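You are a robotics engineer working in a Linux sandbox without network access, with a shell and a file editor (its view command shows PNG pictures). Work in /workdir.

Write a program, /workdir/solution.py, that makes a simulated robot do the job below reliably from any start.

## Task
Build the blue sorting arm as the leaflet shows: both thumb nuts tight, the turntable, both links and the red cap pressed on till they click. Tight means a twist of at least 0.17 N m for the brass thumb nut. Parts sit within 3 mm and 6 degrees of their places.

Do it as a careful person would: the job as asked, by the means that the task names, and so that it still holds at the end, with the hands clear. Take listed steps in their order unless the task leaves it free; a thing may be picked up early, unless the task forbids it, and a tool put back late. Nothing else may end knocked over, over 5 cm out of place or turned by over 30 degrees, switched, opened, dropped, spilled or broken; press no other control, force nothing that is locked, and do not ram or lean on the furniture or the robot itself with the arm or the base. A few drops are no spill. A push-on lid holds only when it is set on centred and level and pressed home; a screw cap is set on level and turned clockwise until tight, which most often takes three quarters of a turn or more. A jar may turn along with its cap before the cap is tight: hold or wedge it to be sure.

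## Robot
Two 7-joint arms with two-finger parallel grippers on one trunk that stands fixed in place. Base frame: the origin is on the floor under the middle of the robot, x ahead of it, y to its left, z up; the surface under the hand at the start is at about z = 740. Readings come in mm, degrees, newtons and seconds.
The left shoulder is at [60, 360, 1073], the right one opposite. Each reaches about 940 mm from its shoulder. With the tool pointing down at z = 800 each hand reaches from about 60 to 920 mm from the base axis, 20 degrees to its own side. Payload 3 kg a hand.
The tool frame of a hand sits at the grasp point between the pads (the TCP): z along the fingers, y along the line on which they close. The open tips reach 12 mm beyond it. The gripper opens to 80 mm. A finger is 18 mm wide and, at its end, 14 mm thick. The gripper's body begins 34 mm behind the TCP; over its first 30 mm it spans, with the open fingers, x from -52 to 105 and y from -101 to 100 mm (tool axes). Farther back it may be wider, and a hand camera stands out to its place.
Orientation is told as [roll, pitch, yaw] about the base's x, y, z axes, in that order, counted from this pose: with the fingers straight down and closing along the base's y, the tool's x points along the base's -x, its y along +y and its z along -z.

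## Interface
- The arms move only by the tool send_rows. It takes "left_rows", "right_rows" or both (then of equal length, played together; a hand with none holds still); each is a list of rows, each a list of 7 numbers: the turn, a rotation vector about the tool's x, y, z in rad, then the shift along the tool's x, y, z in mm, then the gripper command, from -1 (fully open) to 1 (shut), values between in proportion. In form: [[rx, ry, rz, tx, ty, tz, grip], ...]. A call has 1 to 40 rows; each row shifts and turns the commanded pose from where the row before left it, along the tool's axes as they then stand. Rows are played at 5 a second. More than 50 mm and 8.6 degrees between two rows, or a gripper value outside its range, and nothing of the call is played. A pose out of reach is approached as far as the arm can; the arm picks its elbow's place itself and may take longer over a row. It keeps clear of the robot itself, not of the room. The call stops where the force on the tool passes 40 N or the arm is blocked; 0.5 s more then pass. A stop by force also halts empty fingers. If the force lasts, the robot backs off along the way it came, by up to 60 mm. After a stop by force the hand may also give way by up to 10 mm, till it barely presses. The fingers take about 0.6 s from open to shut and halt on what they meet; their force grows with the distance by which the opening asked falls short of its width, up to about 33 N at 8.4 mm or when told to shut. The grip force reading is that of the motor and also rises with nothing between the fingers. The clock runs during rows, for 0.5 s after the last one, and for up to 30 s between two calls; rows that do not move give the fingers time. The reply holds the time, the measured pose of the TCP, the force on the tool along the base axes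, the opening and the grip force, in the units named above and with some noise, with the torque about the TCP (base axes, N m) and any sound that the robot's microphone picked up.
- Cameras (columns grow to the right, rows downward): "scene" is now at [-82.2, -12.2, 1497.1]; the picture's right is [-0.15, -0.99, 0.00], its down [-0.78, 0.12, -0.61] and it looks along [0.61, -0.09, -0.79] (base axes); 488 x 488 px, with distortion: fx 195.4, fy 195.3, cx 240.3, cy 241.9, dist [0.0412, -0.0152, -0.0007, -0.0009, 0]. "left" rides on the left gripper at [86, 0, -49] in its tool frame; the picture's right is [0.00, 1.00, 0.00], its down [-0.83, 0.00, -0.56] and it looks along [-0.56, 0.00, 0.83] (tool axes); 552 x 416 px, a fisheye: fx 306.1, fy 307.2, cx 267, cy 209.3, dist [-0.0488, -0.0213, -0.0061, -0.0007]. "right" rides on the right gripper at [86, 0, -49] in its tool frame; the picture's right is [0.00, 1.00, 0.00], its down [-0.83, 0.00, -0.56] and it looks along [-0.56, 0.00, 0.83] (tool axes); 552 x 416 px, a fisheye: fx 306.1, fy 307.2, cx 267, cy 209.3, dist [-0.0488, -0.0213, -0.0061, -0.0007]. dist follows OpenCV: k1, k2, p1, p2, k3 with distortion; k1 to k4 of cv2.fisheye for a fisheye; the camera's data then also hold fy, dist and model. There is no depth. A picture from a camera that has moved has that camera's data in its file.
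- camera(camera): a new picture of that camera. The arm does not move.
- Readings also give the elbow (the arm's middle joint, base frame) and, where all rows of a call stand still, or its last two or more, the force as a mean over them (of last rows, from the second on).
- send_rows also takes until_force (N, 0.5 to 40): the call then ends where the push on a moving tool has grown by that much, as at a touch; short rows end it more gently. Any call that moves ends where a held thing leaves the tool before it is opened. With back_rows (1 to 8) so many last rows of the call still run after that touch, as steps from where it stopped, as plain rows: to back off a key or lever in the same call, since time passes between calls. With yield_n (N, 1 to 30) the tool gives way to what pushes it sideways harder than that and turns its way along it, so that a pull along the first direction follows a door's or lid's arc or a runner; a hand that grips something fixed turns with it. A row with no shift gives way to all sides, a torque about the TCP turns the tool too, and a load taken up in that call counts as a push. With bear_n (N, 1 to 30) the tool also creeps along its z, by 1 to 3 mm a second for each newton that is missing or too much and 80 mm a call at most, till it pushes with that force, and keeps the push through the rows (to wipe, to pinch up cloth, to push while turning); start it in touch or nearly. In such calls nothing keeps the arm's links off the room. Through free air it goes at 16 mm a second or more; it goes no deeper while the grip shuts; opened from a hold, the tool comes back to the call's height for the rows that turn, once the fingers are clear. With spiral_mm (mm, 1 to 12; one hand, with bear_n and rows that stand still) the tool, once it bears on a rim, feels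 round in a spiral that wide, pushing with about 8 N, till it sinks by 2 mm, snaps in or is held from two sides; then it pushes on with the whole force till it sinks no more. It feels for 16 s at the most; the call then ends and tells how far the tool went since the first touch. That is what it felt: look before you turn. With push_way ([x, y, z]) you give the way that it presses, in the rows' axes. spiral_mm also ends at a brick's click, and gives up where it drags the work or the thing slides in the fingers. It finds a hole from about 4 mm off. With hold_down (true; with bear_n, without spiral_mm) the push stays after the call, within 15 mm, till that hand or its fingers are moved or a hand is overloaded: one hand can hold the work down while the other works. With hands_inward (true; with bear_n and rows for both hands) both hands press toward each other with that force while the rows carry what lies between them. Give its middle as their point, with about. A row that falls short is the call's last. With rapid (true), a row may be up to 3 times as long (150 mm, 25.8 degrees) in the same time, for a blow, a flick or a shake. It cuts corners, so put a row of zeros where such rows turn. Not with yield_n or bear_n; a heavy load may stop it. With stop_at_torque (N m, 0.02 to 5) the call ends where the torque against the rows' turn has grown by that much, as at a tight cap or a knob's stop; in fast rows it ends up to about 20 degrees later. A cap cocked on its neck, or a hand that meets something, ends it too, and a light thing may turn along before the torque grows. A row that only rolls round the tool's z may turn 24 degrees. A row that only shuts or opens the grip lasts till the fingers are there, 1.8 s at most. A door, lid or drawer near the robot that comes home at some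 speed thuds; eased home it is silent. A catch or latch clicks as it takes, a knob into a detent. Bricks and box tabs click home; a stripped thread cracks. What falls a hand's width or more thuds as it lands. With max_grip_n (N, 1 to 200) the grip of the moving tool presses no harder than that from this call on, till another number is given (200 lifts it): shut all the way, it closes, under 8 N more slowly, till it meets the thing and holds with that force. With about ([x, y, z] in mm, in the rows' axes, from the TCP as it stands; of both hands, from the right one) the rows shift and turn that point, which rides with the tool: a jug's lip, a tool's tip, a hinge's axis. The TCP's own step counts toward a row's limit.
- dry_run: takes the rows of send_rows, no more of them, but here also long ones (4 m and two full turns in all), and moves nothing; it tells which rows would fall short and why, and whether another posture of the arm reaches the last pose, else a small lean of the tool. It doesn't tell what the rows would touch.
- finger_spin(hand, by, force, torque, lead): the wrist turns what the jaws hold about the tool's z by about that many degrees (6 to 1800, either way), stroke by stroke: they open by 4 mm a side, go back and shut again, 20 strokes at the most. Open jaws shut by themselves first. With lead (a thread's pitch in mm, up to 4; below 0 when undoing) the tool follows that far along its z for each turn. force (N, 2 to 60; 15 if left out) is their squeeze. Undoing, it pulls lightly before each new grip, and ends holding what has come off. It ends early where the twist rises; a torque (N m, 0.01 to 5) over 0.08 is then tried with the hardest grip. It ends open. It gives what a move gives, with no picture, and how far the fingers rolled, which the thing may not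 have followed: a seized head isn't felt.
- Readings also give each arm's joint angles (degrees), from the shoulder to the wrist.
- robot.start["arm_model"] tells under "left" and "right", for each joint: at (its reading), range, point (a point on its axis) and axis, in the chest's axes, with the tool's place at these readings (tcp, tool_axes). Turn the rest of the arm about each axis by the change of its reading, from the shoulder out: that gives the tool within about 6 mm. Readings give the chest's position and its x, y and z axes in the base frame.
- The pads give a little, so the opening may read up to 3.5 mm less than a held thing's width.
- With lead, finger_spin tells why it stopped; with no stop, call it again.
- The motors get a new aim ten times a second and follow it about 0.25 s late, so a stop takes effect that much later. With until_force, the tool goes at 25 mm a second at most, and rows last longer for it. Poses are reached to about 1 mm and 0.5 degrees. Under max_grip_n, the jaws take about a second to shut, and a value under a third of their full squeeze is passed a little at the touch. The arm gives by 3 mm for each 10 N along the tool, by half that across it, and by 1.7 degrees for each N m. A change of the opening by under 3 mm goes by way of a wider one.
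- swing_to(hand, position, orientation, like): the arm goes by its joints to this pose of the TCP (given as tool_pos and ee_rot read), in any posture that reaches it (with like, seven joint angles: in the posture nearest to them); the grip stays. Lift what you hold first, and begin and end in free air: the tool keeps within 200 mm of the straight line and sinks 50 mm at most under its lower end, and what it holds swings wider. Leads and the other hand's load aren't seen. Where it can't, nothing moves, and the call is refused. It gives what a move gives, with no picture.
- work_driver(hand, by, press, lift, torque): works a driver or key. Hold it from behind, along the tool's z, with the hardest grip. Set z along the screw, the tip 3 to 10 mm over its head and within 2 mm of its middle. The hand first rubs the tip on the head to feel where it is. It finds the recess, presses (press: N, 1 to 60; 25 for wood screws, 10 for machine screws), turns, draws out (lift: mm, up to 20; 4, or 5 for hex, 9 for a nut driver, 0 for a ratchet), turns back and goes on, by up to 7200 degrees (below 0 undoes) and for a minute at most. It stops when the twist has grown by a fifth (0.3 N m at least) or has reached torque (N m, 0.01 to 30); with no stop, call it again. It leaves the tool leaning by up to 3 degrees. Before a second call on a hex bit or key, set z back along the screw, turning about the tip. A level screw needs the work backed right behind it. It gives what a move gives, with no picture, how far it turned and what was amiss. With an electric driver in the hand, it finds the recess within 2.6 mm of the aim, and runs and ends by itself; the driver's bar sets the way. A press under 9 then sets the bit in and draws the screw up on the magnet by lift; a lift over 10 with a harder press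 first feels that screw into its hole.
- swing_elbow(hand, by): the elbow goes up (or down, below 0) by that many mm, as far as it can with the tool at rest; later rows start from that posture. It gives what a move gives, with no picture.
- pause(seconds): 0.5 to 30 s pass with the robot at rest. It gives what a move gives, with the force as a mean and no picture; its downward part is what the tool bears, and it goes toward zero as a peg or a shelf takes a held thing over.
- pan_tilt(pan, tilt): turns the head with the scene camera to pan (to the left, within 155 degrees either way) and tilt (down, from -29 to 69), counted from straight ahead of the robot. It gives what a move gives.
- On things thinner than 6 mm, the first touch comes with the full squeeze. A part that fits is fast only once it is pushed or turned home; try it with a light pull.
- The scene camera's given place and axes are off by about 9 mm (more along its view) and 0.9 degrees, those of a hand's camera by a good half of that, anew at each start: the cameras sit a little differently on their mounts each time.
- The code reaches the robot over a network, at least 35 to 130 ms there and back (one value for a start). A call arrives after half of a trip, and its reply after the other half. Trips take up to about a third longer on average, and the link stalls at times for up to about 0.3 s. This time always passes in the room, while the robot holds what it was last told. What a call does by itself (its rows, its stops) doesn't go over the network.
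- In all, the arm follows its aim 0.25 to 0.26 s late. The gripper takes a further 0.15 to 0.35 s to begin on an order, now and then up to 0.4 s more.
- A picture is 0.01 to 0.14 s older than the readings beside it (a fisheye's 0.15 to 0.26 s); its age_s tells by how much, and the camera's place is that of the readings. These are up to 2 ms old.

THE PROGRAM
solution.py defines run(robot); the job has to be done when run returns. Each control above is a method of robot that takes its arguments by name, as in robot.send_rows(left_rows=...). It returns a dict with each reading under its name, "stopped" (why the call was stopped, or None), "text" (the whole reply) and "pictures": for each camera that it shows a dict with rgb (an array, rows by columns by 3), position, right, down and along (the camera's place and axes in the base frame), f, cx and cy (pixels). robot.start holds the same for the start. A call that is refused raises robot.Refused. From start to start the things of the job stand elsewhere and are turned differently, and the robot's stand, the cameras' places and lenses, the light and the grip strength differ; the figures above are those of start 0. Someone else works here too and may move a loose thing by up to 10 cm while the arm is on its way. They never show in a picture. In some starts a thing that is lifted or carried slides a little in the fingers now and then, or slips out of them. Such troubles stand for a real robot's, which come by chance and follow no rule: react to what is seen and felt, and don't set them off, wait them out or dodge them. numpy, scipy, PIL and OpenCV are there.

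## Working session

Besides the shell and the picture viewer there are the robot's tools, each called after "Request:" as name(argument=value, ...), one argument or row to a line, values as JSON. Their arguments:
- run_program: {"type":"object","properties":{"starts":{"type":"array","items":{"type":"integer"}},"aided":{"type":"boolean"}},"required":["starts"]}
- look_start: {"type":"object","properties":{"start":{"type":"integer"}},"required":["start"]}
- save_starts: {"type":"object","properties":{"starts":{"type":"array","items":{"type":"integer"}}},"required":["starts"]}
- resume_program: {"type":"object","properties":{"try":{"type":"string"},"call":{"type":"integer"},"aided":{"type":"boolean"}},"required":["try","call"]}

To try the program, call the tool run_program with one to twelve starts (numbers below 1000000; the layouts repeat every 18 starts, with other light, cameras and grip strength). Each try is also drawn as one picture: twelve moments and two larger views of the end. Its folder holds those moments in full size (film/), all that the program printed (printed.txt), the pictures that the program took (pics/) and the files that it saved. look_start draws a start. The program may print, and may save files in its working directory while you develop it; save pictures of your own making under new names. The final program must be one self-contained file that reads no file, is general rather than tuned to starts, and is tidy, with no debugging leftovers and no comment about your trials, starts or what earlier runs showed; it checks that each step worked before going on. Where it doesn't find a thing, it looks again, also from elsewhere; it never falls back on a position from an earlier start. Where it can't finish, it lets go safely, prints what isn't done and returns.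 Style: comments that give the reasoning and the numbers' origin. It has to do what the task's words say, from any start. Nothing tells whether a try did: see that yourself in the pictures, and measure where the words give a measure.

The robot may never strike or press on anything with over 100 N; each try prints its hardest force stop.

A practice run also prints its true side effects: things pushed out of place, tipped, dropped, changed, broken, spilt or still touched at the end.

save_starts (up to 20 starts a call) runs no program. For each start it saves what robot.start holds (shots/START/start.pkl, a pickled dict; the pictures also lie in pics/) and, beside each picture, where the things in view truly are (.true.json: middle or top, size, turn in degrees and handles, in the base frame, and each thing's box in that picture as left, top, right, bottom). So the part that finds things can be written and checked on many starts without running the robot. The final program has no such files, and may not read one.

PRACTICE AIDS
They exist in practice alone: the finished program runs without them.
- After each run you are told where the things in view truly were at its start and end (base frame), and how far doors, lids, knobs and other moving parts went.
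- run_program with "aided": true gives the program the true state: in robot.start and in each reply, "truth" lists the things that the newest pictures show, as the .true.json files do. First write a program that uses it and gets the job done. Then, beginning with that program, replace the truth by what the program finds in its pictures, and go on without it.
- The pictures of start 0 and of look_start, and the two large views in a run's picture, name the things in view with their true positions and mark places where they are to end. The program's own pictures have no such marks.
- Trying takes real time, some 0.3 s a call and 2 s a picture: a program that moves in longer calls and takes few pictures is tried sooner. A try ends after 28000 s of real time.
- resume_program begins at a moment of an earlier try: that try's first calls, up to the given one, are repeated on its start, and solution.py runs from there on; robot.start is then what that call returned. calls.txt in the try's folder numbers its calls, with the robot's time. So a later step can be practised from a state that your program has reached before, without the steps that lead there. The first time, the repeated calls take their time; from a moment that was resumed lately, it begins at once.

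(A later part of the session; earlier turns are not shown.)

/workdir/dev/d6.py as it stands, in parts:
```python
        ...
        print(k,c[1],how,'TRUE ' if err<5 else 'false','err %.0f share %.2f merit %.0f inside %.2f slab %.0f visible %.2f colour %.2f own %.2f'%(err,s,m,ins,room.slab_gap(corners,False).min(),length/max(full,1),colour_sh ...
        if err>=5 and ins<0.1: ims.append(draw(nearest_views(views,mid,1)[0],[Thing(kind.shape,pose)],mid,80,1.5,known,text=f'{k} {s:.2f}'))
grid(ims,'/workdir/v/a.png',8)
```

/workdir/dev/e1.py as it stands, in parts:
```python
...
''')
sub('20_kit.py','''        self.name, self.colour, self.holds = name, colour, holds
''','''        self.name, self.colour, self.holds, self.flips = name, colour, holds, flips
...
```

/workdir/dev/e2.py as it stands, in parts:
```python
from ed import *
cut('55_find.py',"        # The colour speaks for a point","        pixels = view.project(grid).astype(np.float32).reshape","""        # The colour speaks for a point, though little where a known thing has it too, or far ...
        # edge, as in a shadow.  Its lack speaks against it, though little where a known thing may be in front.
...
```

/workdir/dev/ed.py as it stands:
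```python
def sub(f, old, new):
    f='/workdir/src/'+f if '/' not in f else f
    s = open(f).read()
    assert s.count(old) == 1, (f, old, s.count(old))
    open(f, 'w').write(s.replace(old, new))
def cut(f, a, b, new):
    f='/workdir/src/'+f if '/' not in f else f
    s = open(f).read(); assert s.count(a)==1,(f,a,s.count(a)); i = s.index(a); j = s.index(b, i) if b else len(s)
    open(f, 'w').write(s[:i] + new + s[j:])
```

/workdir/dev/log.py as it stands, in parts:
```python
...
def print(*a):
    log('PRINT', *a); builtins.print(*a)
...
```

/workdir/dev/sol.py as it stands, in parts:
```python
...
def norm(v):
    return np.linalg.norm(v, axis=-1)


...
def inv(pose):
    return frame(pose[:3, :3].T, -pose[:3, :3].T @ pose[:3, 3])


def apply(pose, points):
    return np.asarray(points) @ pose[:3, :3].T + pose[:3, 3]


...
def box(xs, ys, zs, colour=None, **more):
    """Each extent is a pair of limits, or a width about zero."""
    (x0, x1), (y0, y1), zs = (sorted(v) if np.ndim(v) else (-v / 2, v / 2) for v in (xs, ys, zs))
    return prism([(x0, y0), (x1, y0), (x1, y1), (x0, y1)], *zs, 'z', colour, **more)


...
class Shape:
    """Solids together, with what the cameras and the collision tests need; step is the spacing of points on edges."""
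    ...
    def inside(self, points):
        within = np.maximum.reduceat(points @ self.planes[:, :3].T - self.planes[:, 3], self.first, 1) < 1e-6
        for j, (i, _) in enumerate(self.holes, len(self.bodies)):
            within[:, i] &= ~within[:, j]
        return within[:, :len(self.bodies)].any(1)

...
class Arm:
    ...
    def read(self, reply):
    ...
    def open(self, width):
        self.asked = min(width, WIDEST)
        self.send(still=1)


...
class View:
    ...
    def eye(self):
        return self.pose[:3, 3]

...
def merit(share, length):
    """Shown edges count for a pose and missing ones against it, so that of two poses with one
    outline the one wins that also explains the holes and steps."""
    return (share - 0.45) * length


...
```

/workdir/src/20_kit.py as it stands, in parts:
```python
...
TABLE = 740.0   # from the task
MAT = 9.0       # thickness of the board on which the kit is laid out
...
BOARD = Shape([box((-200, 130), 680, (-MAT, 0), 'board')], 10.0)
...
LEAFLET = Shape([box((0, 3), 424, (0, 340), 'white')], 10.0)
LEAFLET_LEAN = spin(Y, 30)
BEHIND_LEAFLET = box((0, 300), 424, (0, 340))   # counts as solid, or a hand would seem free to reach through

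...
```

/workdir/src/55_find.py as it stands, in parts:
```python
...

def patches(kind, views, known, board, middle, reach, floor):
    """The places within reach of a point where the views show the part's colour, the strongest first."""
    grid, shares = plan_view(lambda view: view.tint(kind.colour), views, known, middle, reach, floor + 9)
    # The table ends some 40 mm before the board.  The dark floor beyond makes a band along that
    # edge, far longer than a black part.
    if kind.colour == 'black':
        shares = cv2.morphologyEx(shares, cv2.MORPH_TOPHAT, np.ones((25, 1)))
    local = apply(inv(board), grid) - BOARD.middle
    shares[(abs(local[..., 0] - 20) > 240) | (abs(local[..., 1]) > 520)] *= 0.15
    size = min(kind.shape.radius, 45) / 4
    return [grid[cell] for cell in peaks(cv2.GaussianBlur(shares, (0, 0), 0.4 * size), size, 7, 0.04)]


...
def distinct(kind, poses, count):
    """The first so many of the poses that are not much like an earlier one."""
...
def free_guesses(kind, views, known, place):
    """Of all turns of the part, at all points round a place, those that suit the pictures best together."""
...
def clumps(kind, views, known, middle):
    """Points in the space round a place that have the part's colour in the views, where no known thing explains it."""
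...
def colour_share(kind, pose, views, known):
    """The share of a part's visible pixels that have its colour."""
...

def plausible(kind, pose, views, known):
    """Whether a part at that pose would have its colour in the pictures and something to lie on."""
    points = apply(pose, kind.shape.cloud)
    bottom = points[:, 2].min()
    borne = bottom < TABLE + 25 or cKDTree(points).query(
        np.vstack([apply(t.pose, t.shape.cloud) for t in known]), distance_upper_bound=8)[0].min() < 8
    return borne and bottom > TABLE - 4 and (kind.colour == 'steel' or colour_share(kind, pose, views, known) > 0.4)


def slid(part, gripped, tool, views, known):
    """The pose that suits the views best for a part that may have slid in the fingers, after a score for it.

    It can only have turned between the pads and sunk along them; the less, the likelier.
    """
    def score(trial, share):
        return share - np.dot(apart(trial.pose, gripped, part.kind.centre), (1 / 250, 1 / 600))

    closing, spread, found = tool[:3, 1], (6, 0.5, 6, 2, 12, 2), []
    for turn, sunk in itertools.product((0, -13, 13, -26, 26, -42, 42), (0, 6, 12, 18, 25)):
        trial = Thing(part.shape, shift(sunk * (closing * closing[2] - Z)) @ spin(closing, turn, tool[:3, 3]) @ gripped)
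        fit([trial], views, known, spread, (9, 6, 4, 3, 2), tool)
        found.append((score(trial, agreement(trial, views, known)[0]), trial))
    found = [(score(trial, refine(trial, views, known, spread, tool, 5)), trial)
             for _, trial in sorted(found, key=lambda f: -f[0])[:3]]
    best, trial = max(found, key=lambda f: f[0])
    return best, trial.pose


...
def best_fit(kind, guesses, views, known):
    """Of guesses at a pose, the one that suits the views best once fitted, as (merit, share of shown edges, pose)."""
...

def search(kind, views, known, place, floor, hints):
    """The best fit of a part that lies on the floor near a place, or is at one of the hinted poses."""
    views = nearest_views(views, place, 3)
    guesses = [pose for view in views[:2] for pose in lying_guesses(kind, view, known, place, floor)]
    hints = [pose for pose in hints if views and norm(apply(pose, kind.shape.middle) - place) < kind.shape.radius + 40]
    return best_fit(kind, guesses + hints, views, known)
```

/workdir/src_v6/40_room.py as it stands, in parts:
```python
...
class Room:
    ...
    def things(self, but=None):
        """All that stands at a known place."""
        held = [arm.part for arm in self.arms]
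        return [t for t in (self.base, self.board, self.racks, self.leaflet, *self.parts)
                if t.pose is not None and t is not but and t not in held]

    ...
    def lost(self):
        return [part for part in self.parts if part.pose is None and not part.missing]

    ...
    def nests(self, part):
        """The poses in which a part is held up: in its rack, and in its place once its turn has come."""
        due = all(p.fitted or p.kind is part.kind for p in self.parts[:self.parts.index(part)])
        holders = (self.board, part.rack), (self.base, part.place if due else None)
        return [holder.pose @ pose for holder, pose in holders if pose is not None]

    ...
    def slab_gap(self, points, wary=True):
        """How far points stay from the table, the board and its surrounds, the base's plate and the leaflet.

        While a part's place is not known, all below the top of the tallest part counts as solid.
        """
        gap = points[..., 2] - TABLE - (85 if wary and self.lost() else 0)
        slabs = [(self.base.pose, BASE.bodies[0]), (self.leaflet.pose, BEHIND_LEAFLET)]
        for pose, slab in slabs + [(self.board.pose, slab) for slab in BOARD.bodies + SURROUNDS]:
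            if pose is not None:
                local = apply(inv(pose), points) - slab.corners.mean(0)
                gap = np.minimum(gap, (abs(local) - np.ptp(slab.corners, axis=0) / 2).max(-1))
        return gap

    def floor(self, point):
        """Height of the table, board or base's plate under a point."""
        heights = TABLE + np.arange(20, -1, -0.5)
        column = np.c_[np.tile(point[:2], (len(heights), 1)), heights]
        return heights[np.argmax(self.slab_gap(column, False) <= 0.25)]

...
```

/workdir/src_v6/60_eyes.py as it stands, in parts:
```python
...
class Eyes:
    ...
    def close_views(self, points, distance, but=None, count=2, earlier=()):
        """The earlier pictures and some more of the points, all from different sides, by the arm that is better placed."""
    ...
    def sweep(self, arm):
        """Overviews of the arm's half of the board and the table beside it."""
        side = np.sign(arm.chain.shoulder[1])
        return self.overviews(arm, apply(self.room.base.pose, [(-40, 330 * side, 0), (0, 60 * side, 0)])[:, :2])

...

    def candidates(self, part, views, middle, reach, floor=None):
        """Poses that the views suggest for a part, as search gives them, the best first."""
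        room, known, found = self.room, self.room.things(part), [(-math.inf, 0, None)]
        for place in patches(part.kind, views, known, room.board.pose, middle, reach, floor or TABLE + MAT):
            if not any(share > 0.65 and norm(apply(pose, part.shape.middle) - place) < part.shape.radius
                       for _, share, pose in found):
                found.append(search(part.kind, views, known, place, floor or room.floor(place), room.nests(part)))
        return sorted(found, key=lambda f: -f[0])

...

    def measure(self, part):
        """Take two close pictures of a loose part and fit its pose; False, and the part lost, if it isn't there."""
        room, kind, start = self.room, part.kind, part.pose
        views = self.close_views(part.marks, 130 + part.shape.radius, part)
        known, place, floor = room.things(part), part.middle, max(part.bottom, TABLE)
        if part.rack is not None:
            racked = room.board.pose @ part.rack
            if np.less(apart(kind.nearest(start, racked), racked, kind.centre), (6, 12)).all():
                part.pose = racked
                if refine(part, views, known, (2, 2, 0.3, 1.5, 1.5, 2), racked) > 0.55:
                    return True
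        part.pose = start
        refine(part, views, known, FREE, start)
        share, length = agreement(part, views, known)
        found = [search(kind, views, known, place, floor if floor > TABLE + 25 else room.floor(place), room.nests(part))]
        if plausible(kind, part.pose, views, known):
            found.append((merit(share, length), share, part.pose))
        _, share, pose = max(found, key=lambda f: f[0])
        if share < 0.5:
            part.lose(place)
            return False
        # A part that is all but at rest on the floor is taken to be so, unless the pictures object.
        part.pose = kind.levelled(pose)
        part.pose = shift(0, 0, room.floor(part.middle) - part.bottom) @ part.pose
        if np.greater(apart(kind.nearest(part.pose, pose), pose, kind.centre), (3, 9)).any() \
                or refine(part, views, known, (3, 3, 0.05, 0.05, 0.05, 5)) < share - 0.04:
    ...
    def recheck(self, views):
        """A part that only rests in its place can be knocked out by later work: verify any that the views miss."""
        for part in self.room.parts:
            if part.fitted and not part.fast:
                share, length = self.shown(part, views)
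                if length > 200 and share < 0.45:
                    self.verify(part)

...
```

View /workdir/v/a.png

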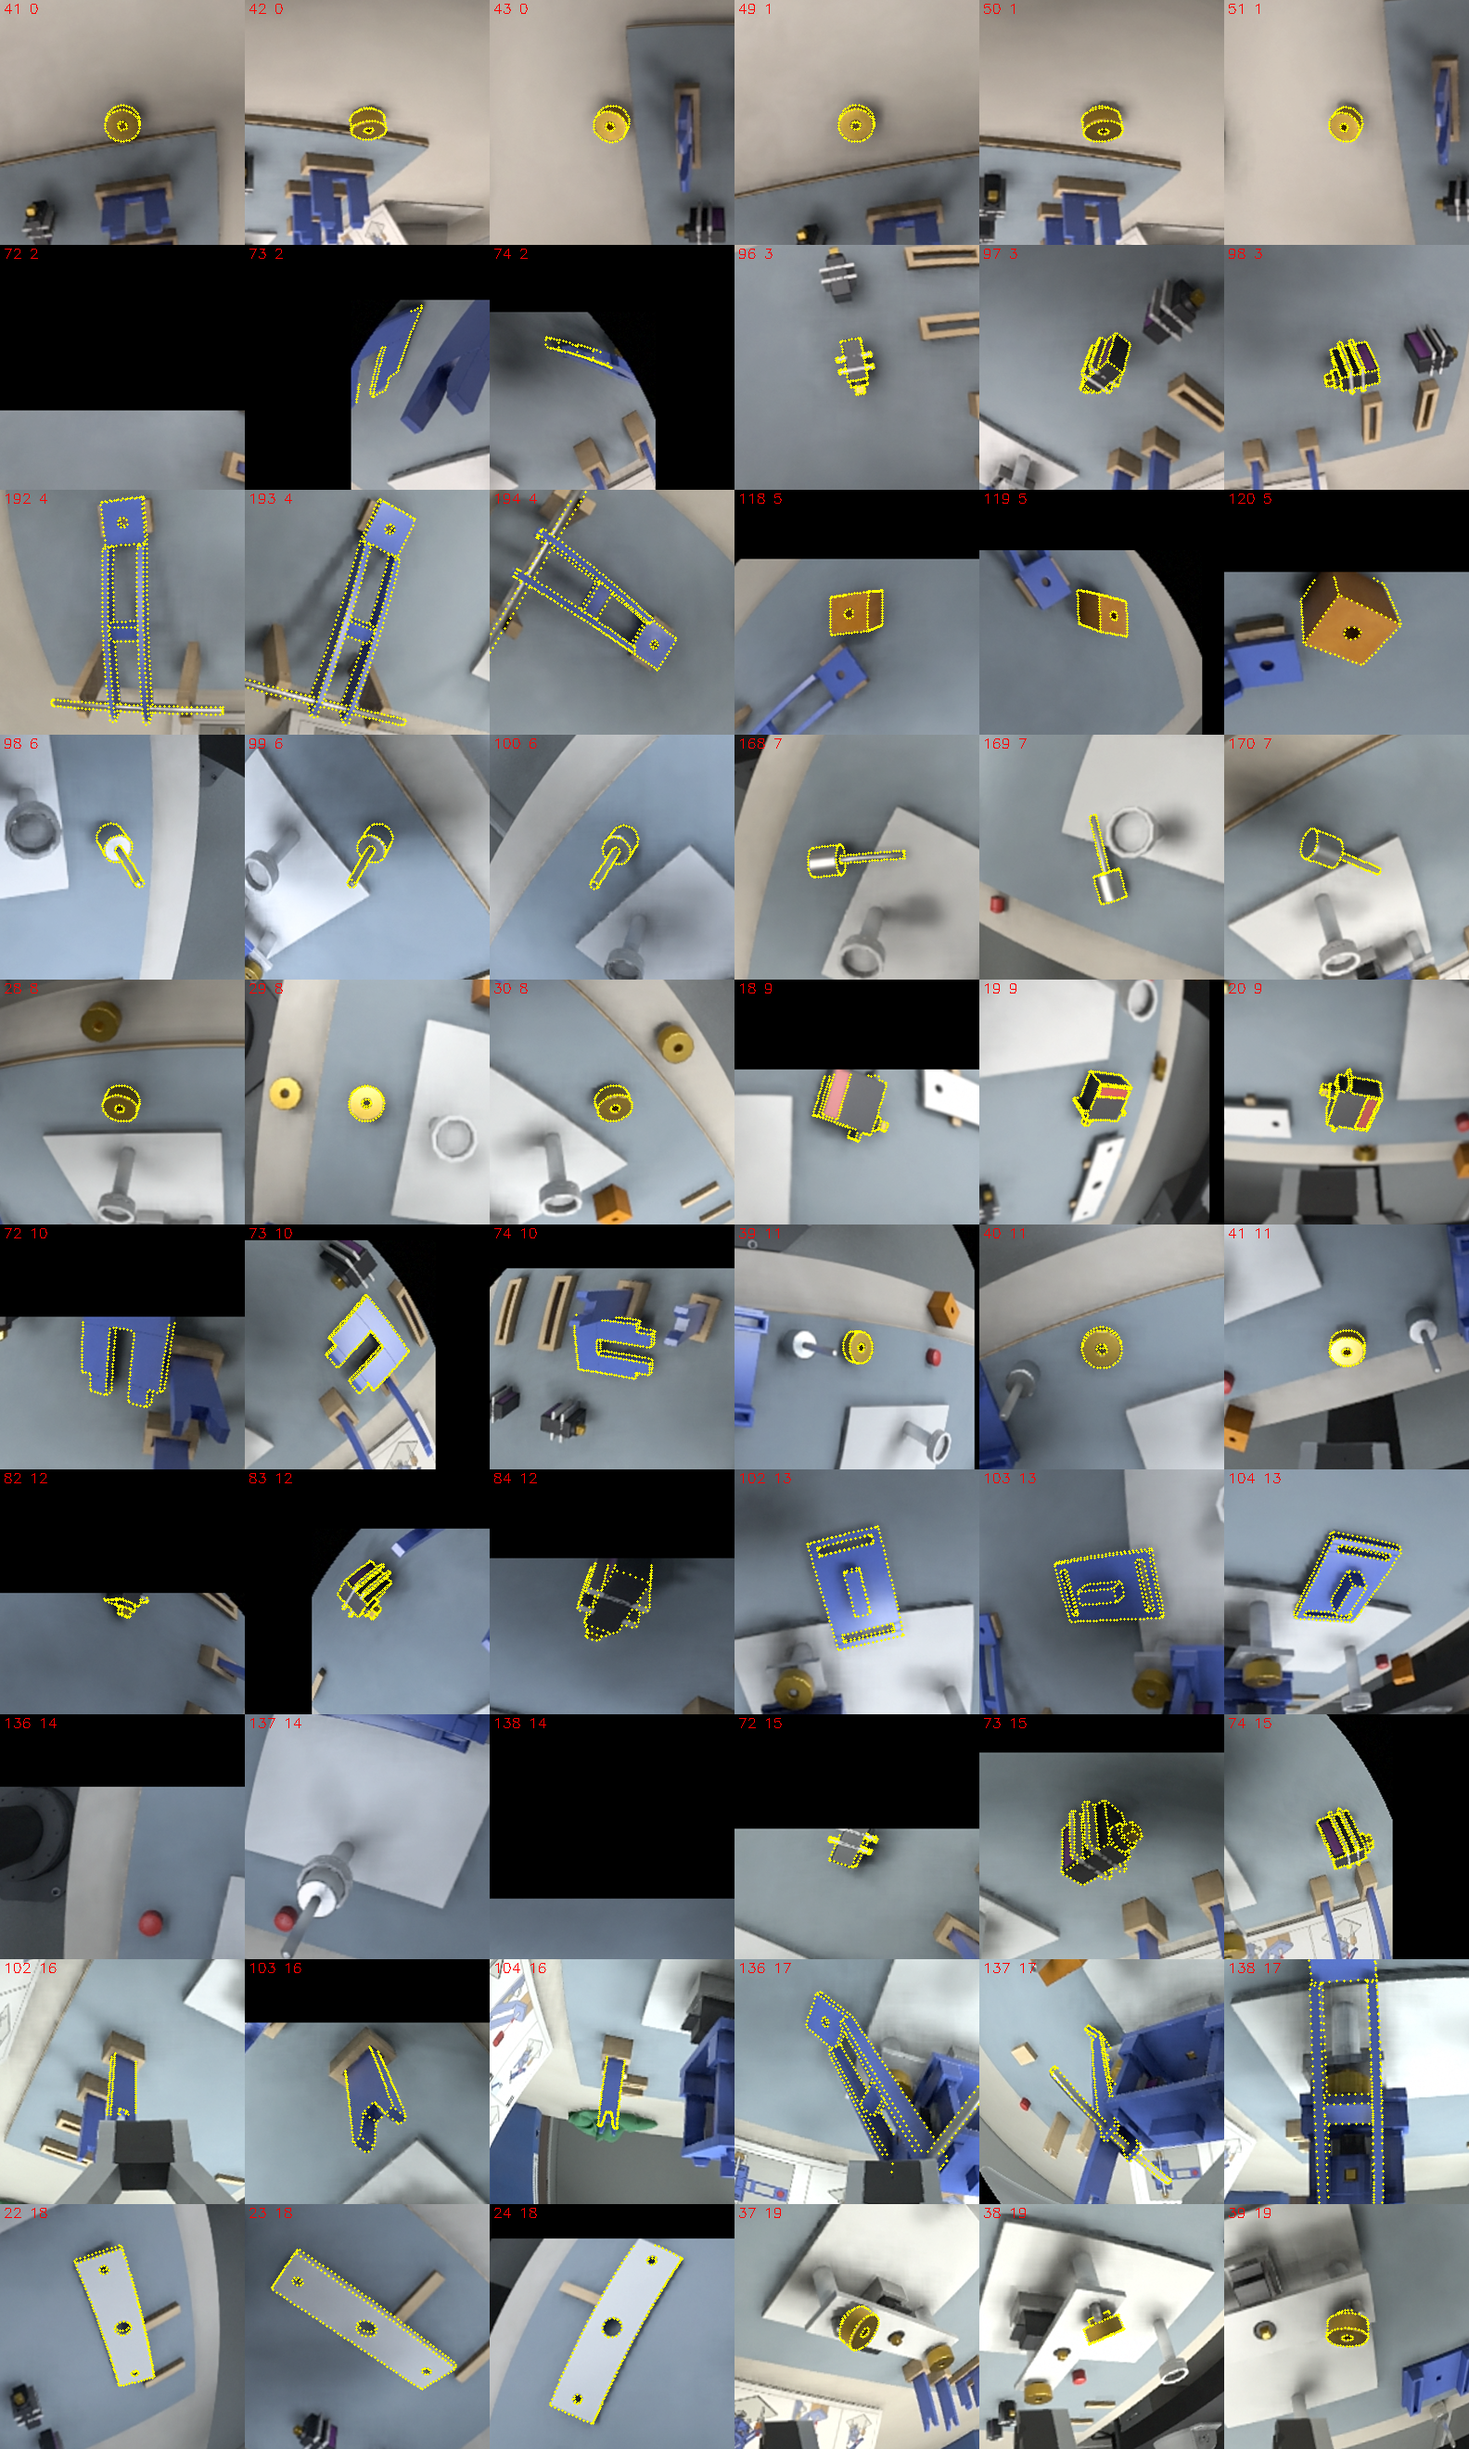

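```bash
cd /workdir/dev; export OMP_NUM_THREADS=1 OPENBLAS_NUM_THREADS=1; sed -i 's/nearest_views(views,mid,1)\[0\]/(nearest_views(views,mid,1)+views)[0]/' d6.py; python3 d6.py | cut -c1-130 | sed 's/right //; s/left //'
```

```text
0 thumb nut lie TRUE  err 1 share 0.82 merit 200 inside 0.00 slab -1 visible 1.00 colour 0.93 own 0.93
1 thumb nut lie TRUE  err 1 share 0.88 merit 236 inside 0.00 slab -1 visible 1.00 colour 0.94 own 0.94
2 side plate lie false err 6 share 0.69 merit 93 inside 0.04 slab -4 visible 1.00 colour 1.00 own 1.00
2 side plate free false err 323 share 0.60 merit 51 inside 0.00 slab -42 visible 0.48 colour 0.48 own 0.48
2 side plate lie false err 18 share 0.55 merit 50 inside 0.25 slab -4 visible 1.00 colour 0.82 own 0.82
3 small servo lie TRUE  err 1 share 0.83 merit 478 inside 0.00 slab 1 visible 1.00 colour 0.78 own 0.78
3 small servo lie false err 188 share 0.57 merit 69 inside 0.00 slab 2 visible 0.83 colour 0.87 own 0.38
4 forearm lie TRUE  err 2 share 0.77 merit 1531 inside 0.00 slab 9 visible 1.00 colour 0.97 own 0.97
5 wooden head lie TRUE  err 1 share 0.90 merit 406 inside 0.00 slab 1 visible 1.00 colour 0.99 own 0.99
6 electromagnet free TRUE  err 1 share 0.76 merit 226 inside 0.00 slab 1 visible 1.00 colour 0.93 own 0.93
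6 electromagnet free false err 73 share 0.63 merit 69 inside 0.29 slab -3 visible 0.63 colour 0.77 own 0.77
7 electromagnet lie TRUE  err 0 share 0.74 merit 216 inside 0.00 slab 1 visible 1.00 colour 0.71 own 0.71
7 electromagnet free false err 50 share 0.66 merit 81 inside 0.62 slab -3 visible 0.60 colour 1.00 own 1.00
7 electromagnet free false err 151 share 0.84 merit 37 inside 1.00 slab -4 visible 0.16 colour 0.00 own nan
7 electromagnet lie false err 155 share 0.62 merit 30 inside 0.00 slab 1 visible 1.00 colour 0.23 own 0.23
7 electromagnet lie false err 152 share 0.62 merit 29 inside 0.17 slab -4 visible 0.42 colour 0.42 own 0.42
7 electromagnet lie false err 170 share 0.70 merit 25 inside 0.04 slab -1 visible 0.31 colour 0.80 own 0.80
8 thumb nut free TRUE  err 1 share 0.87 merit 225 inside 0.00 slab 0 visible 1.00 colour 0.93 own 0.93
9 large servo lie TRUE  err 1 share 0.75 merit 458 inside 0.00 slab -0 visible 1.00 colour 0.78 own 0.78
9 large servo free false err 225 share 0.61 merit 168 inside 0.25 slab -4 visible 0.98 colour 0.61 own 0.58
9 large servo lie false err 244 share 0.57 merit 28 inside 0.00 slab -1 visible 0.82 colour 0.96 own 0.96
10 side plate free TRUE  err 0 share 0.80 merit 500 inside 0.00 slab 1 visible 0.95 colour 0.74 own 0.73
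10 side plate free false err 273 share 0.61 merit 57 inside 0.04 slab -26 visible 0.72 colour 0.51 own 0.51
11 thumb nut lie TRUE  err 1 share 0.85 merit 214 inside 0.04 slab -1 visible 1.00 colour 0.89 own 0.89
12 small servo free TRUE  err 1 share 0.81 merit 471 inside 0.00 slab -0 visible 1.00 colour 0.84 own 0.84
13 bridge free TRUE  err 1 share 0.84 merit 1052 inside 0.00 slab 0 visible 1.00 colour 0.99 own 0.99
15 small servo free TRUE  err 1 share 0.80 merit 541 inside 0.00 slab 0 visible 1.00 colour 0.55 own 0.55
15 small servo free false err 135 share 0.55 merit 51 inside 0.33 slab -4 visible 0.37 colour 1.00 own 0.55
16 link free TRUE  err 1 share 0.85 merit 346 inside 0.04 slab -1 visible 0.75 colour 0.98 own 0.62
16 link free false err 213 share 0.78 merit 95 inside 0.08 slab -34 visible 0.87 colour 0.67 own 0.67
16 link free false err 166 share 0.56 merit 94 inside 0.25 slab 89 visible 0.68 colour 0.83 own 0.00
16 link free false err 319 share 0.78 merit 16 inside 0.00 slab -25 visible 0.52 colour 0.50 own 0.50
17 forearm free TRUE  err 0 share 0.76 merit 1310 inside 0.00 slab 0 visible 0.92 colour 0.98 own 0.60
17 forearm free false err 13 share 0.56 merit 476 inside 0.21 slab -4 visible 0.92 colour 0.86 own 0.58
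18 clamp plate free TRUE  err 1 share 0.93 merit 1044 inside 0.00 slab 1 visible 1.00 colour 1.00 own 1.00
18 clamp plate free false err 13 share 0.66 merit 430 inside 0.00 slab 1 visible 1.00 colour 0.93 own 0.93
18 clamp plate lie false err 247 share 0.72 merit 63 inside 0.67 slab -4 visible 0.19 colour 1.00 own 0.00
19 thumb nut free TRUE  err 1 share 0.88 merit 247 inside 0.00 slab 41 visible 0.97 colour 0.94 own 0.94
20 side plate lie TRUE  err 1 share 0.86 merit 745 inside 0.00 slab 0 visible 1.00 colour 0.87 own 0.88
20 side plate free false err 206 share 0.61 merit 111 inside 0.17 slab -14 visible 0.86 colour 0.41 own 0.41
20 side plate free false err 310 share 0.69 merit 47 inside 0.12 slab -32 visible 0.30 colour 0.50 own 0.50
21 side plate free TRUE  err 1 share 0.72 merit 398 inside 0.00 slab 49 visible 0.81 colour 1.00 own 0.31
22 link free TRUE  err 1 share 0.86 merit 271 inside 0.00 slab -0 visible 0.69 colour 0.95 own 0.95
22 link lie false err 11 share 0.77 merit 219 inside 0.00 slab -0 visible 0.79 colour 0.76 own 0.76
22 link free false err 11 share 0.79 merit 197 inside 0.04 slab -4 visible 0.59 colour 0.81 own 0.81
22 link free false err 178 share 0.71 merit 99 inside 0.00 slab -18 visible 0.76 colour 0.56 own 0.56
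22 link free false err 130 share 0.67 merit 83 inside 0.12 slab -37 visible 0.61 colour 0.86 own 0.53
22 link free false err 189 share 0.70 merit 56 inside 0.12 slab -42 visible 0.53 colour 0.65 own 0.65
23 thumb nut lie TRUE  err 0 share 0.85 merit 220 inside 0.00 slab -1 visible 1.00 colour 0.96 own 0.96
24 side plate free TRUE  err 1 share 0.87 merit 635 inside 0.00 slab -0 visible 1.00 colour 0.99 own 0.99
24 side plate free false err 210 share 0.69 merit 95 inside 0.25 slab -22 visible 0.48 colour 0.45 own 0.45
24 side plate free false err 323 share 0.71 merit 67 inside 0.04 slab -30 visible 0.34 colour 0.53 own 0.53
25 thumb nut lie TRUE  err 1 share 0.89 merit 259 inside 0.00 slab 1 visible 1.00 colour 0.89 own 0.89
26 side plate free TRUE  err 0 share 0.78 merit 458 inside 0.00 slab 49 visible 0.82 colour 1.00 own 0.48
27 large servo lie TRUE  err 1 share 0.74 merit 635 inside 0.00 slab -0 visible 0.98 colour 0.99 own 0.99
27 large servo free false err 11 share 0.61 merit 290 inside 0.00 slab -4 visible 1.00 colour 0.94 own 0.94
28 turntable free TRUE  err 1 share 0.84 merit 1478 inside 0.00 slab -0 visible 1.00 colour 0.90 own 0.90
29 small servo free TRUE  err 1 share 0.74 merit 595 inside 0.00 slab 56 visible 1.00 colour 0.78 own 0.57
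29 small servo free false err 129 share 0.57 merit 133 inside 0.71 slab -4 visible 0.76 colour 0.67 own 0.67
29 small servo free false err 71 share 0.55 merit 52 inside 0.33 slab -4 visible 0.35 colour 1.00 own 0.74
30 turntable free TRUE  err 0 share 0.73 merit 1118 inside 0.00 slab 0 visible 1.00 colour 0.90 own 0.90
31 link free TRUE  err 1 share 0.88 merit 581 inside 0.00 slab 0 visible 1.00 colour 0.94 own 0.94
31 link free false err 208 share 0.73 merit 135 inside 0.00 slab -28 visible 0.63 colour 0.52 own 0.43
31 link free false err 210 share 0.68 merit 62 inside 0.00 slab -11 visible 0.59 colour 0.45 own 0.45
31 link free false err 208 share 0.77 merit 51 inside 0.00 slab -51 visible 0.37 colour 0.68 own 0.68
32 thumb nut lie TRUE  err 1 share 0.86 merit 226 inside 0.00 slab -0 visible 1.00 colour 0.68 own 0.68
33 small servo free TRUE  err 1 share 0.85 merit 572 inside 0.00 slab 0 visible 0.95 colour 0.68 own 0.68
34 electromagnet free TRUE  err 1 share 0.79 merit 331 inside 0.00 slab 59 visible 1.00 colour 0.81 own 0.81
34 electromagnet free false err 230 share 0.59 merit 29 inside 0.54 slab -4 visible 0.79 colour 0.91 own 0.73
35 clamp plate free TRUE  err 1 share 0.85 merit 812 inside 0.00 slab 0 visible 1.00 colour 1.00 own 0.92
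35 clamp plate lie false err 179 share 0.64 merit 140 inside 0.96 slab -4 visible 0.37 colour 1.00 own 0.00
35 clamp plate lie false err 338 share 0.56 merit 137 inside 0.00 slab -0 visible 0.98 colour 0.89 own 0.39
36 thumb nut free TRUE  err 1 share 0.84 merit 192 inside 0.04 slab -1 visible 1.00 colour 0.97 own 0.97
37 large servo free TRUE  err 1 share 0.72 merit 472 inside 0.00 slab -0 visible 0.94 colour 0.85 own 0.85
37 large servo free false err 242 share 0.67 merit 220 inside 0.17 slab -1 visible 0.81 colour 0.93 own 0.93
37 large servo lie false err 200 share 0.66 merit 120 inside 0.00 slab 12 visible 1.00 colour 0.66 own 0.66
38 electromagnet lie TRUE  err 1 share 0.75 merit 213 inside 0.00 slab 1 visible 1.00 colour 0.96 own 0.96
38 electromagnet free false err 58 share 0.60 merit 59 inside 0.42 slab -3 visible 0.64 colour 0.90 own 0.90
38 electromagnet free false err 310 share 0.60 merit 49 inside 0.04 slab 42 visible 0.75 colour 0.83 own 0.50
38 electromagnet free false err 191 share 0.63 merit 26 inside 0.83 slab -4 visible 0.28 colour 0.70 own 0.70
38 electromagnet lie false err 225 share 0.62 merit 18 inside 0.12 slab -3 visible 0.27 colour 0.55 own 0.55
39 thumb nut free TRUE  err 1 share 0.86 merit 220 inside 0.00 slab 1 visible 1.00 colour 0.96 own 0.96
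numpy/_core/fromnumeric.py:3860: RuntimeWarning: Mean of empty slice.
  return _methods._mean(a, axis=axis, dtype=dtype,
numpy/_core/_methods.py:144: RuntimeWarning: invalid value encountered in scalar divide
  ret = ret.dtype.type(ret / rcount)
```

```bash
cd /workdir; python3 - <<'E'
import glob,re,collections,numpy as np
D=collections.defaultdict(list)
for f in glob.glob('runs/03[3-6]_*/log.txt'):
    for m in re.finditer(r'measure v\d+ ([a-z ]+) True (\d\.\d+) \[[^\]]*\] err \[([^\]]*)\]',open(f).read()):
        e=np.linalg.norm([float(x) for x in m[3].split()]); D[m[1].replace('left ','').replace('right ','')].append((float(m[2]),e,f.split('/')[1]))
for k,v in D.items():
    good=sorted(s for s,e,_ in v if e<12); bad=sorted((s,round(e),r[2:]) for s,e,r in v if e>=12)
    print(k,len(good),good[:5],np.median(good),bad[-6:])
E
grep -n "PRINT" runs/036_start59/log.txt | head; grep -B8 -A3 "was blocked" runs/036_start59/log.txt | cut -c1-220 | head -40
```

```text
forearm 16 [0.67, 0.68, 0.69, 0.7, 0.72] 0.755 [(0.5, 18, '6_start58'), (0.54, 18, '3_start58')]
thumb nut 107 [0.42, 0.48, 0.55, 0.6, 0.61] 0.76 []
large servo 59 [0.39, 0.47, 0.52, 0.58, 0.59] 0.66 []
clamp plate 26 [0.75, 0.78, 0.79, 0.79, 0.8] 0.85 [(0.53, 486, '6_start54'), (0.54, 251, '6_start54'), (0.58, 250, '6_start54'), (0.61, 251, '6_start54'), (0.66, 446, '6_start54'), (0.69, 460, '6_start54')]
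turntable 45 [0.67, 0.7, 0.71, 0.73, 0.73] 0.78 []
side plate 95 [0.43, 0.48, 0.49, 0.5, 0.55] 0.75 []
small servo 66 [0.66, 0.67, 0.68, 0.7, 0.7] 0.785 [(0.45, 82, '6_start58')]
bridge 37 [0.59, 0.61, 0.69, 0.7, 0.71] 0.79 []
link 57 [0.32, 0.32, 0.4, 0.49, 0.59] 0.79 [(0.34, 47, '6_start59')]
electromagnet 37 [0.44, 0.46, 0.6, 0.61, 0.64] 0.71 []
wooden head 33 [0.56, 0.57, 0.6, 0.62, 0.63] 0.83 []
red cap 37 [0.59, 0.6, 0.61, 0.62, 0.62] 0.82 []
70:[ 775.4] PRINT turntable: it slipped out of the fingers
78:[ 845.8] PRINT turntable: the right hand was stopped on its way (stopped in row 12 (right hand): the arm was blocked; the commanded pose is now the measured one)
146:[1258.4] PRINT right link: it slipped out of the fingers
154:[1338.0] PRINT right link: it is not to be seen
162:[1454.7] PRINT right link: it is not to be seen
170:[1557.6] PRINT right link: it is not to be seen
177:[1649.8] PRINT right link: it is not to be seen
184:[1754.2] PRINT right link: it is not to be seen
194:[1857.3] PRINT right link: it is not to be seen
201:[1943.6] PRINT right link: it is not to be seen
[ 768.8]   taken o 55.4 miss [-0.5  0.   0.9  0.   0.1  0. ]
[ 768.8]   DROP turntable row 7 of 11 at [637.6  23.5 841. ]
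[ 775.4] PRINT turntable: it slipped out of the fingers
[ 775.4] == turntable #292
[ 775.4]   find [('turntable', array([660.1,  45.2, 839.9]))]
[ 825.7]   measure v54 turntable True 0.74 [ 621.9   11.2  756.     0.    -0.  -172.6] err [-0.1 -0.8 -1. ] tilt 0/0 yaw -173/7
[ 836.8]   measure v56 turntable True 0.70 [621.7  11.8 756.   -0.   -0.    7.4] err [-0.4 -0.2 -1. ] tilt 0/0 yaw 7/7
[ 836.8]   take left w 12.8 tcp [-0.  32.  26.5] tilt 0 yaw 7 cost 6.5 home
[ 845.8]       #319 {} [ 393.7 -374.9 1053.6] F [0.3 0.  0.3] o 0.1 stopped in row 12 (right hand): the arm was blocked  
[ 845.8]       lag right 14 [61.1  3.7] [ 28. -44. -29. 157. -23.  64.  20.]
[ 845.8] PRINT turntable: the right hand was stopped on its way (stopped in row 12 (right hand): the arm was blocked; the commanded pose is now the measured one)
[ 845.8] == turntable #319
[ 854.1]   measure v58 turntable True 0.73 [621.6  11.4 756.7  -0.1  -0.3   7.2] err [-0.4 -0.6 -0.3] tilt 0/0 yaw 7/7
[ 854.1]   take left w 12.8 tcp [-0.  32.  26.5] tilt 0 yaw -173 cost 6.2 home
```

```bash
cd /workdir/dev; export OMP_NUM_THREADS=1 OPENBLAS_NUM_THREADS=1; cat > e3.py <<'E'
from ed import *
cut('55_find.py','def plausible(','def slid(','''def plausible(kind, pose, views, known):
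    """Whether a part at that pose would have its colour in the pictures, room for itself and something to lie on."""
    points, marrow = apply(pose, kind.shape.cloud), apply(pose, kind.marrow)
    bottom = points[:, 2].min()
    borne = bottom < TABLE + 25 or cKDTree(points).query(
        np.vstack([apply(t.pose, t.shape.cloud) for t in known]), distance_upper_bound=8)[0].min() < 8
    # The board is left out, since a fit to one far picture may well sink into it.
    sunk = sum((SOLID_LEAFLET if t.shape is LEAFLET else t.shape).inside(apply(inv(t.pose), marrow)).mean()
               for t in known if t.shape is not BOARD)
    return (borne and bottom > TABLE - 4 and sunk < 0.25
            and (kind.colour == 'steel' or colour_share(kind, pose, views, known) > 0.4))


''')
sub('20_kit.py',"BEHIND_LEAFLET = box((0, 300), 424, (0, 340))   # counts as solid, or a hand would seem free to reach through",
 "SOLID_LEAFLET = Shape([box((0, 300), 424, (0, 340))])   # with the space behind, or a hand would seem free to reach through")
sub('40_room.py',"(self.leaflet.pose, BEHIND_LEAFLET)","(self.leaflet.pose, SOLID_LEAFLET.bodies[0])")
sub('55_find.py',"def patches(kind, views, known, board, middle, reach, floor):","def patches(kind, views, known, board, middle, reach):")
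sub('55_find.py',"known, middle, reach, floor + 9)","known, middle, reach, TABLE + MAT + 9)")
sub('55_find.py','def search(kind, views, known, place, floor, hints):','def search_floor(kind, views, known, place, floor, hints):')
open('/workdir/src/55_find.py','a').write('''

def search_space(kind, views, known, place):
    """The best fit of a part that is turned anyhow near a place, as when it leans on another or lies on top."""
    return best_fit(kind, free_guesses(kind, views, known, place), views, known)
''')
cut('60_eyes.py','    def candidates(self','    def measure(self','''    def candidates(self, part, views, middle, reach):
        """Fits of a part to the patches of its colour on the floor, the best first."""
        room, known, found = self.room, self.room.things(part), [(-math.inf, 0, None)]
        for place in patches(part.kind, views, known, room.board.pose, middle, reach):
            if not any(share > 0.65 and norm(apply(pose, part.shape.middle) - place) < part.shape.radius
                       for _, share, pose in found):
                found.append(search_floor(part.kind, views, known, place, room.floor(place), room.nests(part)))
        return sorted(found, key=lambda f: -f[0])

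    def find_lost(self):
        """Look for each lost part where it was last seen, then all over the table."""
        room, wide = self.room, []
        for part in room.lost():
            if part.last_seen is not None and self.find_near(part, part.last_seen):
                continue
            wide = wide or [view for arm in room.arms for view in self.sweep(arm)]
            if not self.confirm(part, self.candidates(part, wide, room.board.middle, 600), 0.35):
                places = patches(part.kind, wide, room.things(), room.board.pose, room.board.middle, 600)
                part.missing = not any(self.find_near(part, place) for place in places[:2])

    def find_near(self, part, place):
        """Look from three sides for a part within 200 mm of a place: on the floor, on other things, and in its nests."""
        kind, spot = part.kind, np.array([*place[:2], TABLE + 20])
        views = self.close_views(spot + 40 * np.vstack([np.eye(3, 3), -np.eye(2, 3)]), 230, count=3)
        self.recheck(views)
        known = self.room.things(part)
        found = (self.candidates(part, views, spot, 200) + [best_fit(kind, self.room.nests(part), views, known)]
                 + [search_space(kind, views, known, clump) for clump in clumps(kind, views, known, spot)])
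        return self.confirm(part, sorted(found, key=lambda f: -f[0]), 0.5)

    def confirm(self, part, fits, least):
        """Whether a close look finds the part at one of the best fits, of those with at least that share."""
        for part.pose in distinct(part.kind, (pose for _, share, pose in fits if share > least), 3):
            if self.measure(part):
                return True
        return False

''')
sub('60_eyes.py',"""        found = [search(kind, views, known, place, floor if floor > TABLE + 25 else room.floor(place), room.nests(part))]
        if plausible(kind, part.pose, views, known):
            found.append((merit(share, length), share, part.pose))
""","""        found = [search_floor(kind, views, known, place, room.floor(place), room.nests(part))]
        if plausible(kind, part.pose, views, known):
            found.append((merit(share, length), share, part.pose))
        if max(f[1] for f in found) < 0.65:   # a right fit mostly shows more of the edges than that
            found.append(search_space(kind, views, known, place))
""")
sub('60_eyes.py',"known, place, floor = room.things(part), part.middle, max(part.bottom, TABLE)","known, place = room.things(part), part.middle")
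sub('60_eyes.py',"""        for part.pose in distinct(part.kind, (pose for _, share, pose in fits if share > least), 3):
            if self.measure""","""        for pose in distinct(part.kind, (pose for _, share, pose in fits if share > least), 3):
            part.pose = pose
            if self.measure""")
E
python3 e3.py; cd ..; ./build.sh; cd dev; cat k1.py; cat mock.py | head -80; cat p8.py
```

```text
"""replay Eyes.measure offline on logged pictures: python3 k1.py RUNPATTERN NAME"""
import sys,re; sys.path.insert(0,'/workdir/dev')
from data import *
from h1 import WORDS
class NoMore(Exception): pass
def replays(pattern,word):
    for d in sorted(glob.glob('/workdir/runs/'+pattern)):
        SS=pickle.load(open(d+'/shots.pkl','rb')); idx=[]
        for l in open(d+'/log.txt'):
            m=re.search(r'measure v(\d+) (.*?) (True|False)',l)
            if m and word in m[2]: idx.append((int(m[1]),m[2]))
        V=load(d.split('/')[-1],[k for i,_ in idx for k in (i-1,i)])
        for i,name in idx:
            views=V[i-1:i+1]; room=Room([])
            for t,p in zip((room.base,room.board,room.racks,room.leaflet,*room.parts),views[1].poses): t.pose=p
            for p,f in zip(room.parts,views[1].shot.get('flags') or []): p.fitted,p.fast=f
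            for w in views: w.camera.mount=w.shot['mount']
            part=next(p for p in room.parts if p.name==name)
            if part.pose is None: continue
            e=Eyes.__new__(Eyes); e.room=room; e.extra=0
            def close_views(*a,e=e,views=views,**k):
                if len(a)>4: e.extra+=1; return a[4]+[a[4][0]]
                return views
            e.close_views=close_views
            yield d[-11:],i,e,part,views
if __name__=='__main__':
    import sol; ims=[]
    for d,i,e,part,views in replays(sys.argv[1],sys.argv[2]):
        t0=time.time(); ok=e.measure(part)
        if not ok: print(d,i,'NOT FOUND'); continue
        known=e.room.things(part); ts=[t for t in views[1].truth or [] if WORDS[part.kind.name] in t['name']]
        t=min(ts,key=lambda t:norm(part.middle-t['centre'])) if ts else None
        print(d,i,'%.2f'%agreement(part,views,known)[0],t and (part.middle-t['centre']).round(1),'tilt %.0f'%angle(part.pose[:3,2],Z),t and t['tilt'],part.kind is CAP and np.round(hole_votes(part.pose,views,known),2),'extra' if e.extra else '','%.1f'%(time.time()-t0),flush=True)
        if part.kind is CAP and 30<angle(part.pose[:3,2],Z)<150:
            for v in views:
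                im=draw(v,[],part.middle,22,4,text=d[-2:]); c=(v.project(part.pose[:3,3])-v.project(part.middle)+22)*4; cv2.circle(im,tuple(int(x) for x in c),3,(0,255,0),1); ims.append(im)
    if ims: grid(ims,'/workdir/v/a.png',8)
"""kinematic mock: runs the whole job with perfect vision. python3 mock.py N.."""
from p1 import *
import sol,traceback
np.set_printoptions(suppress=True,linewidth=200,precision=0)
class Refused(Exception): pass
class Mock:
    Refused=Refused
    def __init__(s,n):
        s.start=Fake(n).start; s.arms={k:Arm(s,k) for k in('left','right')}; s.t=0; s.swings=0; s.calls=0; s.grip=None; s.q3=0; s.heard=None; s.spins=0
    def reply(s,stopped=None):
        s.calls+=1; r=dict(stopped=stopped,heard=s.heard,text='')
        for k,a in s.arms.items():
            r.update({k+'_tool_pos':a.pose[:3,3],k+'_ee_rot':Rotation.from_matrix((a.pose@POINTING_DOWN)[:3,:3]).as_euler('xyz',degrees=True),k+'_joint angles':np.degrees(a.joints),k+'_force':[0,0,0],k+'_ft_torque':[0,0,0],k+'_opening':a.opening})
        return r
    def path(s,kw):
        k='left' if 'left_rows' in kw else 'right'; a=s.arms[k]; rows=np.array(kw[k+'_rows']); assert len(rows)<=40
        P=[a.pose]
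        for r in rows: P+=between(P[-1],P[-1]@twist(np.r_[r[3:6],r[:3]]),15,4)
        q=a.joints; Q=[]; c=a.chain
        for p in P:
            for _ in range(2): q=np.clip(c.follow([p],q)[0],c.middle-c.span,c.middle+c.span)
            Q.append(q)
        Q=np.array(Q)
        return a,rows,np.array(P),Q,norm(c.miss(np.array(P),c.place(Q)[2])).max()<.03
    def dry_run(s,**kw): s.calls+=1; return dict(text='every row is in reach' if s.path(kw)[4] else 'no')
    def send_rows(s,**kw):
        a,rows,P,Q,ok=s.path(kw); assert norm(rows[:,3:6]).max()<=50 and np.degrees(norm(rows[:,:3])).max()<=8.6
        if not ok: print('      OUT OF REACH',traceback.extract_stack()[-5].name,np.degrees(Q[-1]))
        a.pose,a.joints=P[-1],Q[-1]; s.q3=max(s.q3,np.degrees(abs(Q[:,2]).max())); s.t+=.5+.2*len(rows)
        a.opening=max((1-rows[-1,6])*40,s.grip-.5 if s.grip and rows[-1,6]>.99 else 0)
        s.heard='snap' if {'press','push_on'}&{f.name for f in traceback.extract_stack()} else None
        return s.reply()
    def swing_to(s,hand,position,orientation,like):
        a=s.arms[hand]; a.pose=frame(Rotation.from_euler('xyz',orientation,degrees=True).as_matrix(),position)@POINTING_DOWN
        s.t+=.6+abs(like-np.degrees(a.joints)).max()/40; a.joints=np.radians(like); s.swings+=1; return s.reply()
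    def finger_spin(s,**kw): s.spins+=1; return s.reply('torque asked for' if s.spins%3==0 else None)
def job_for(n,room0):
    r=Mock(n); job=Job(r); room=job.room
    for a,b in zip((room.base,room.board,room.racks,room.leaflet,*room.parts),(room0.base,room0.board,room0.racks,room0.leaflet,*room0.parts)):
        a.pose=b.pose; a.fitted=getattr(b,'fitted',False)
    return r,job
Eyes.picture=lambda s,arm: (setattr(arm.robot,'pics',getattr(arm.robot,'pics',0)+1),View(np.full((40,200,3),100,np.uint8),arm.camera,arm.pose,[]))[1]
sol.slid=lambda part,gripped,*a:(.7,gripped); sol.fit=lambda *a,**k:None; sol.refine=lambda *a,**k:.8; sol.agreement=lambda *a,**k:(.8,500)
def measure(s,p):
    s.close_views(p.marks,130+p.shape.radius,p)
    if not hasattr(p,'seen'): p.seen=1
    elif p.bottom<TABLE+MAT+25 and s.room.off_goal(p)[0]>10 and not(p.rack is not None and apart(p.pose,s.room.board.pose@p.rack)[0]<3):
        p.pose=p.kind.levelled(p.pose); p.pose=p.kind.rolled(shift(0,0,s.room.floor(p.middle)-p.bottom)@p.pose)
    return True
Eyes.measure=measure
_take=Job.take
def take(s,p,c,out): c.arm.robot.grip=c.width; _take(s,p,c,out)
Job.take=take
def lower(s,arm,pose): arm.glide(pose@inv(arm.hold))
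Job.lower=lower
def succeeds(what,action,*a):
    try: action(*a)
    except Trouble as e: print('   ',what,e); return False
    return True
sol.succeeds=succeeds
if __name__=='__main__':
  for n in map(int,sys.argv[1:]):
    r,job=job_for(n,setup(n)); t0=time.time(); e=job.eyes
    for arm in job.room.arms[::-1]:
        e.sweep(arm); own=[]
        while len(own)<4 and (v:=e.look(arm,job.room.base.marks+Z,200,own,job.room.base,60)): own.append(v)
        if len(own)<4: print('    calib views',len(own))
    job.build(); job.finish()
    print('layout',n,'left',[p.name for p in job.room.parts if not p.fitted],'t %.0f calls %d pics %d swings %d q3 %.0f cpu %.0f'%(r.t,r.calls,r.pics,r.swings,r.q3,time.time()-t0),flush=True)
"""every kind in every rest at a free place"""
from p3 import *
import re
n=int(sys.argv[1]); seen=set()
for k in range(16):
    room=setup(n); p=room.parts[k]
    if p.kind in seen or (len(sys.argv)>2 and not re.search(sys.argv[2],p.name)): continue
    seen.add(p.kind)
    for q in room.parts[:k]: q.pose=room.goal(q); q.fitted=True
    spot=Planner(room,p).spots[0]
    for r,rest in enumerate(p.kind.rests):
        for yaw in (20,130):
            p.pose=shift(spot)@spin(Z,yaw)@rest; t0=time.time()
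            print(p.name,'rest',r,'steep %.0f'%p.kind.steepness(p.pose),play(room,p),'%.0fs'%(time.time()-t0),flush=True)
```

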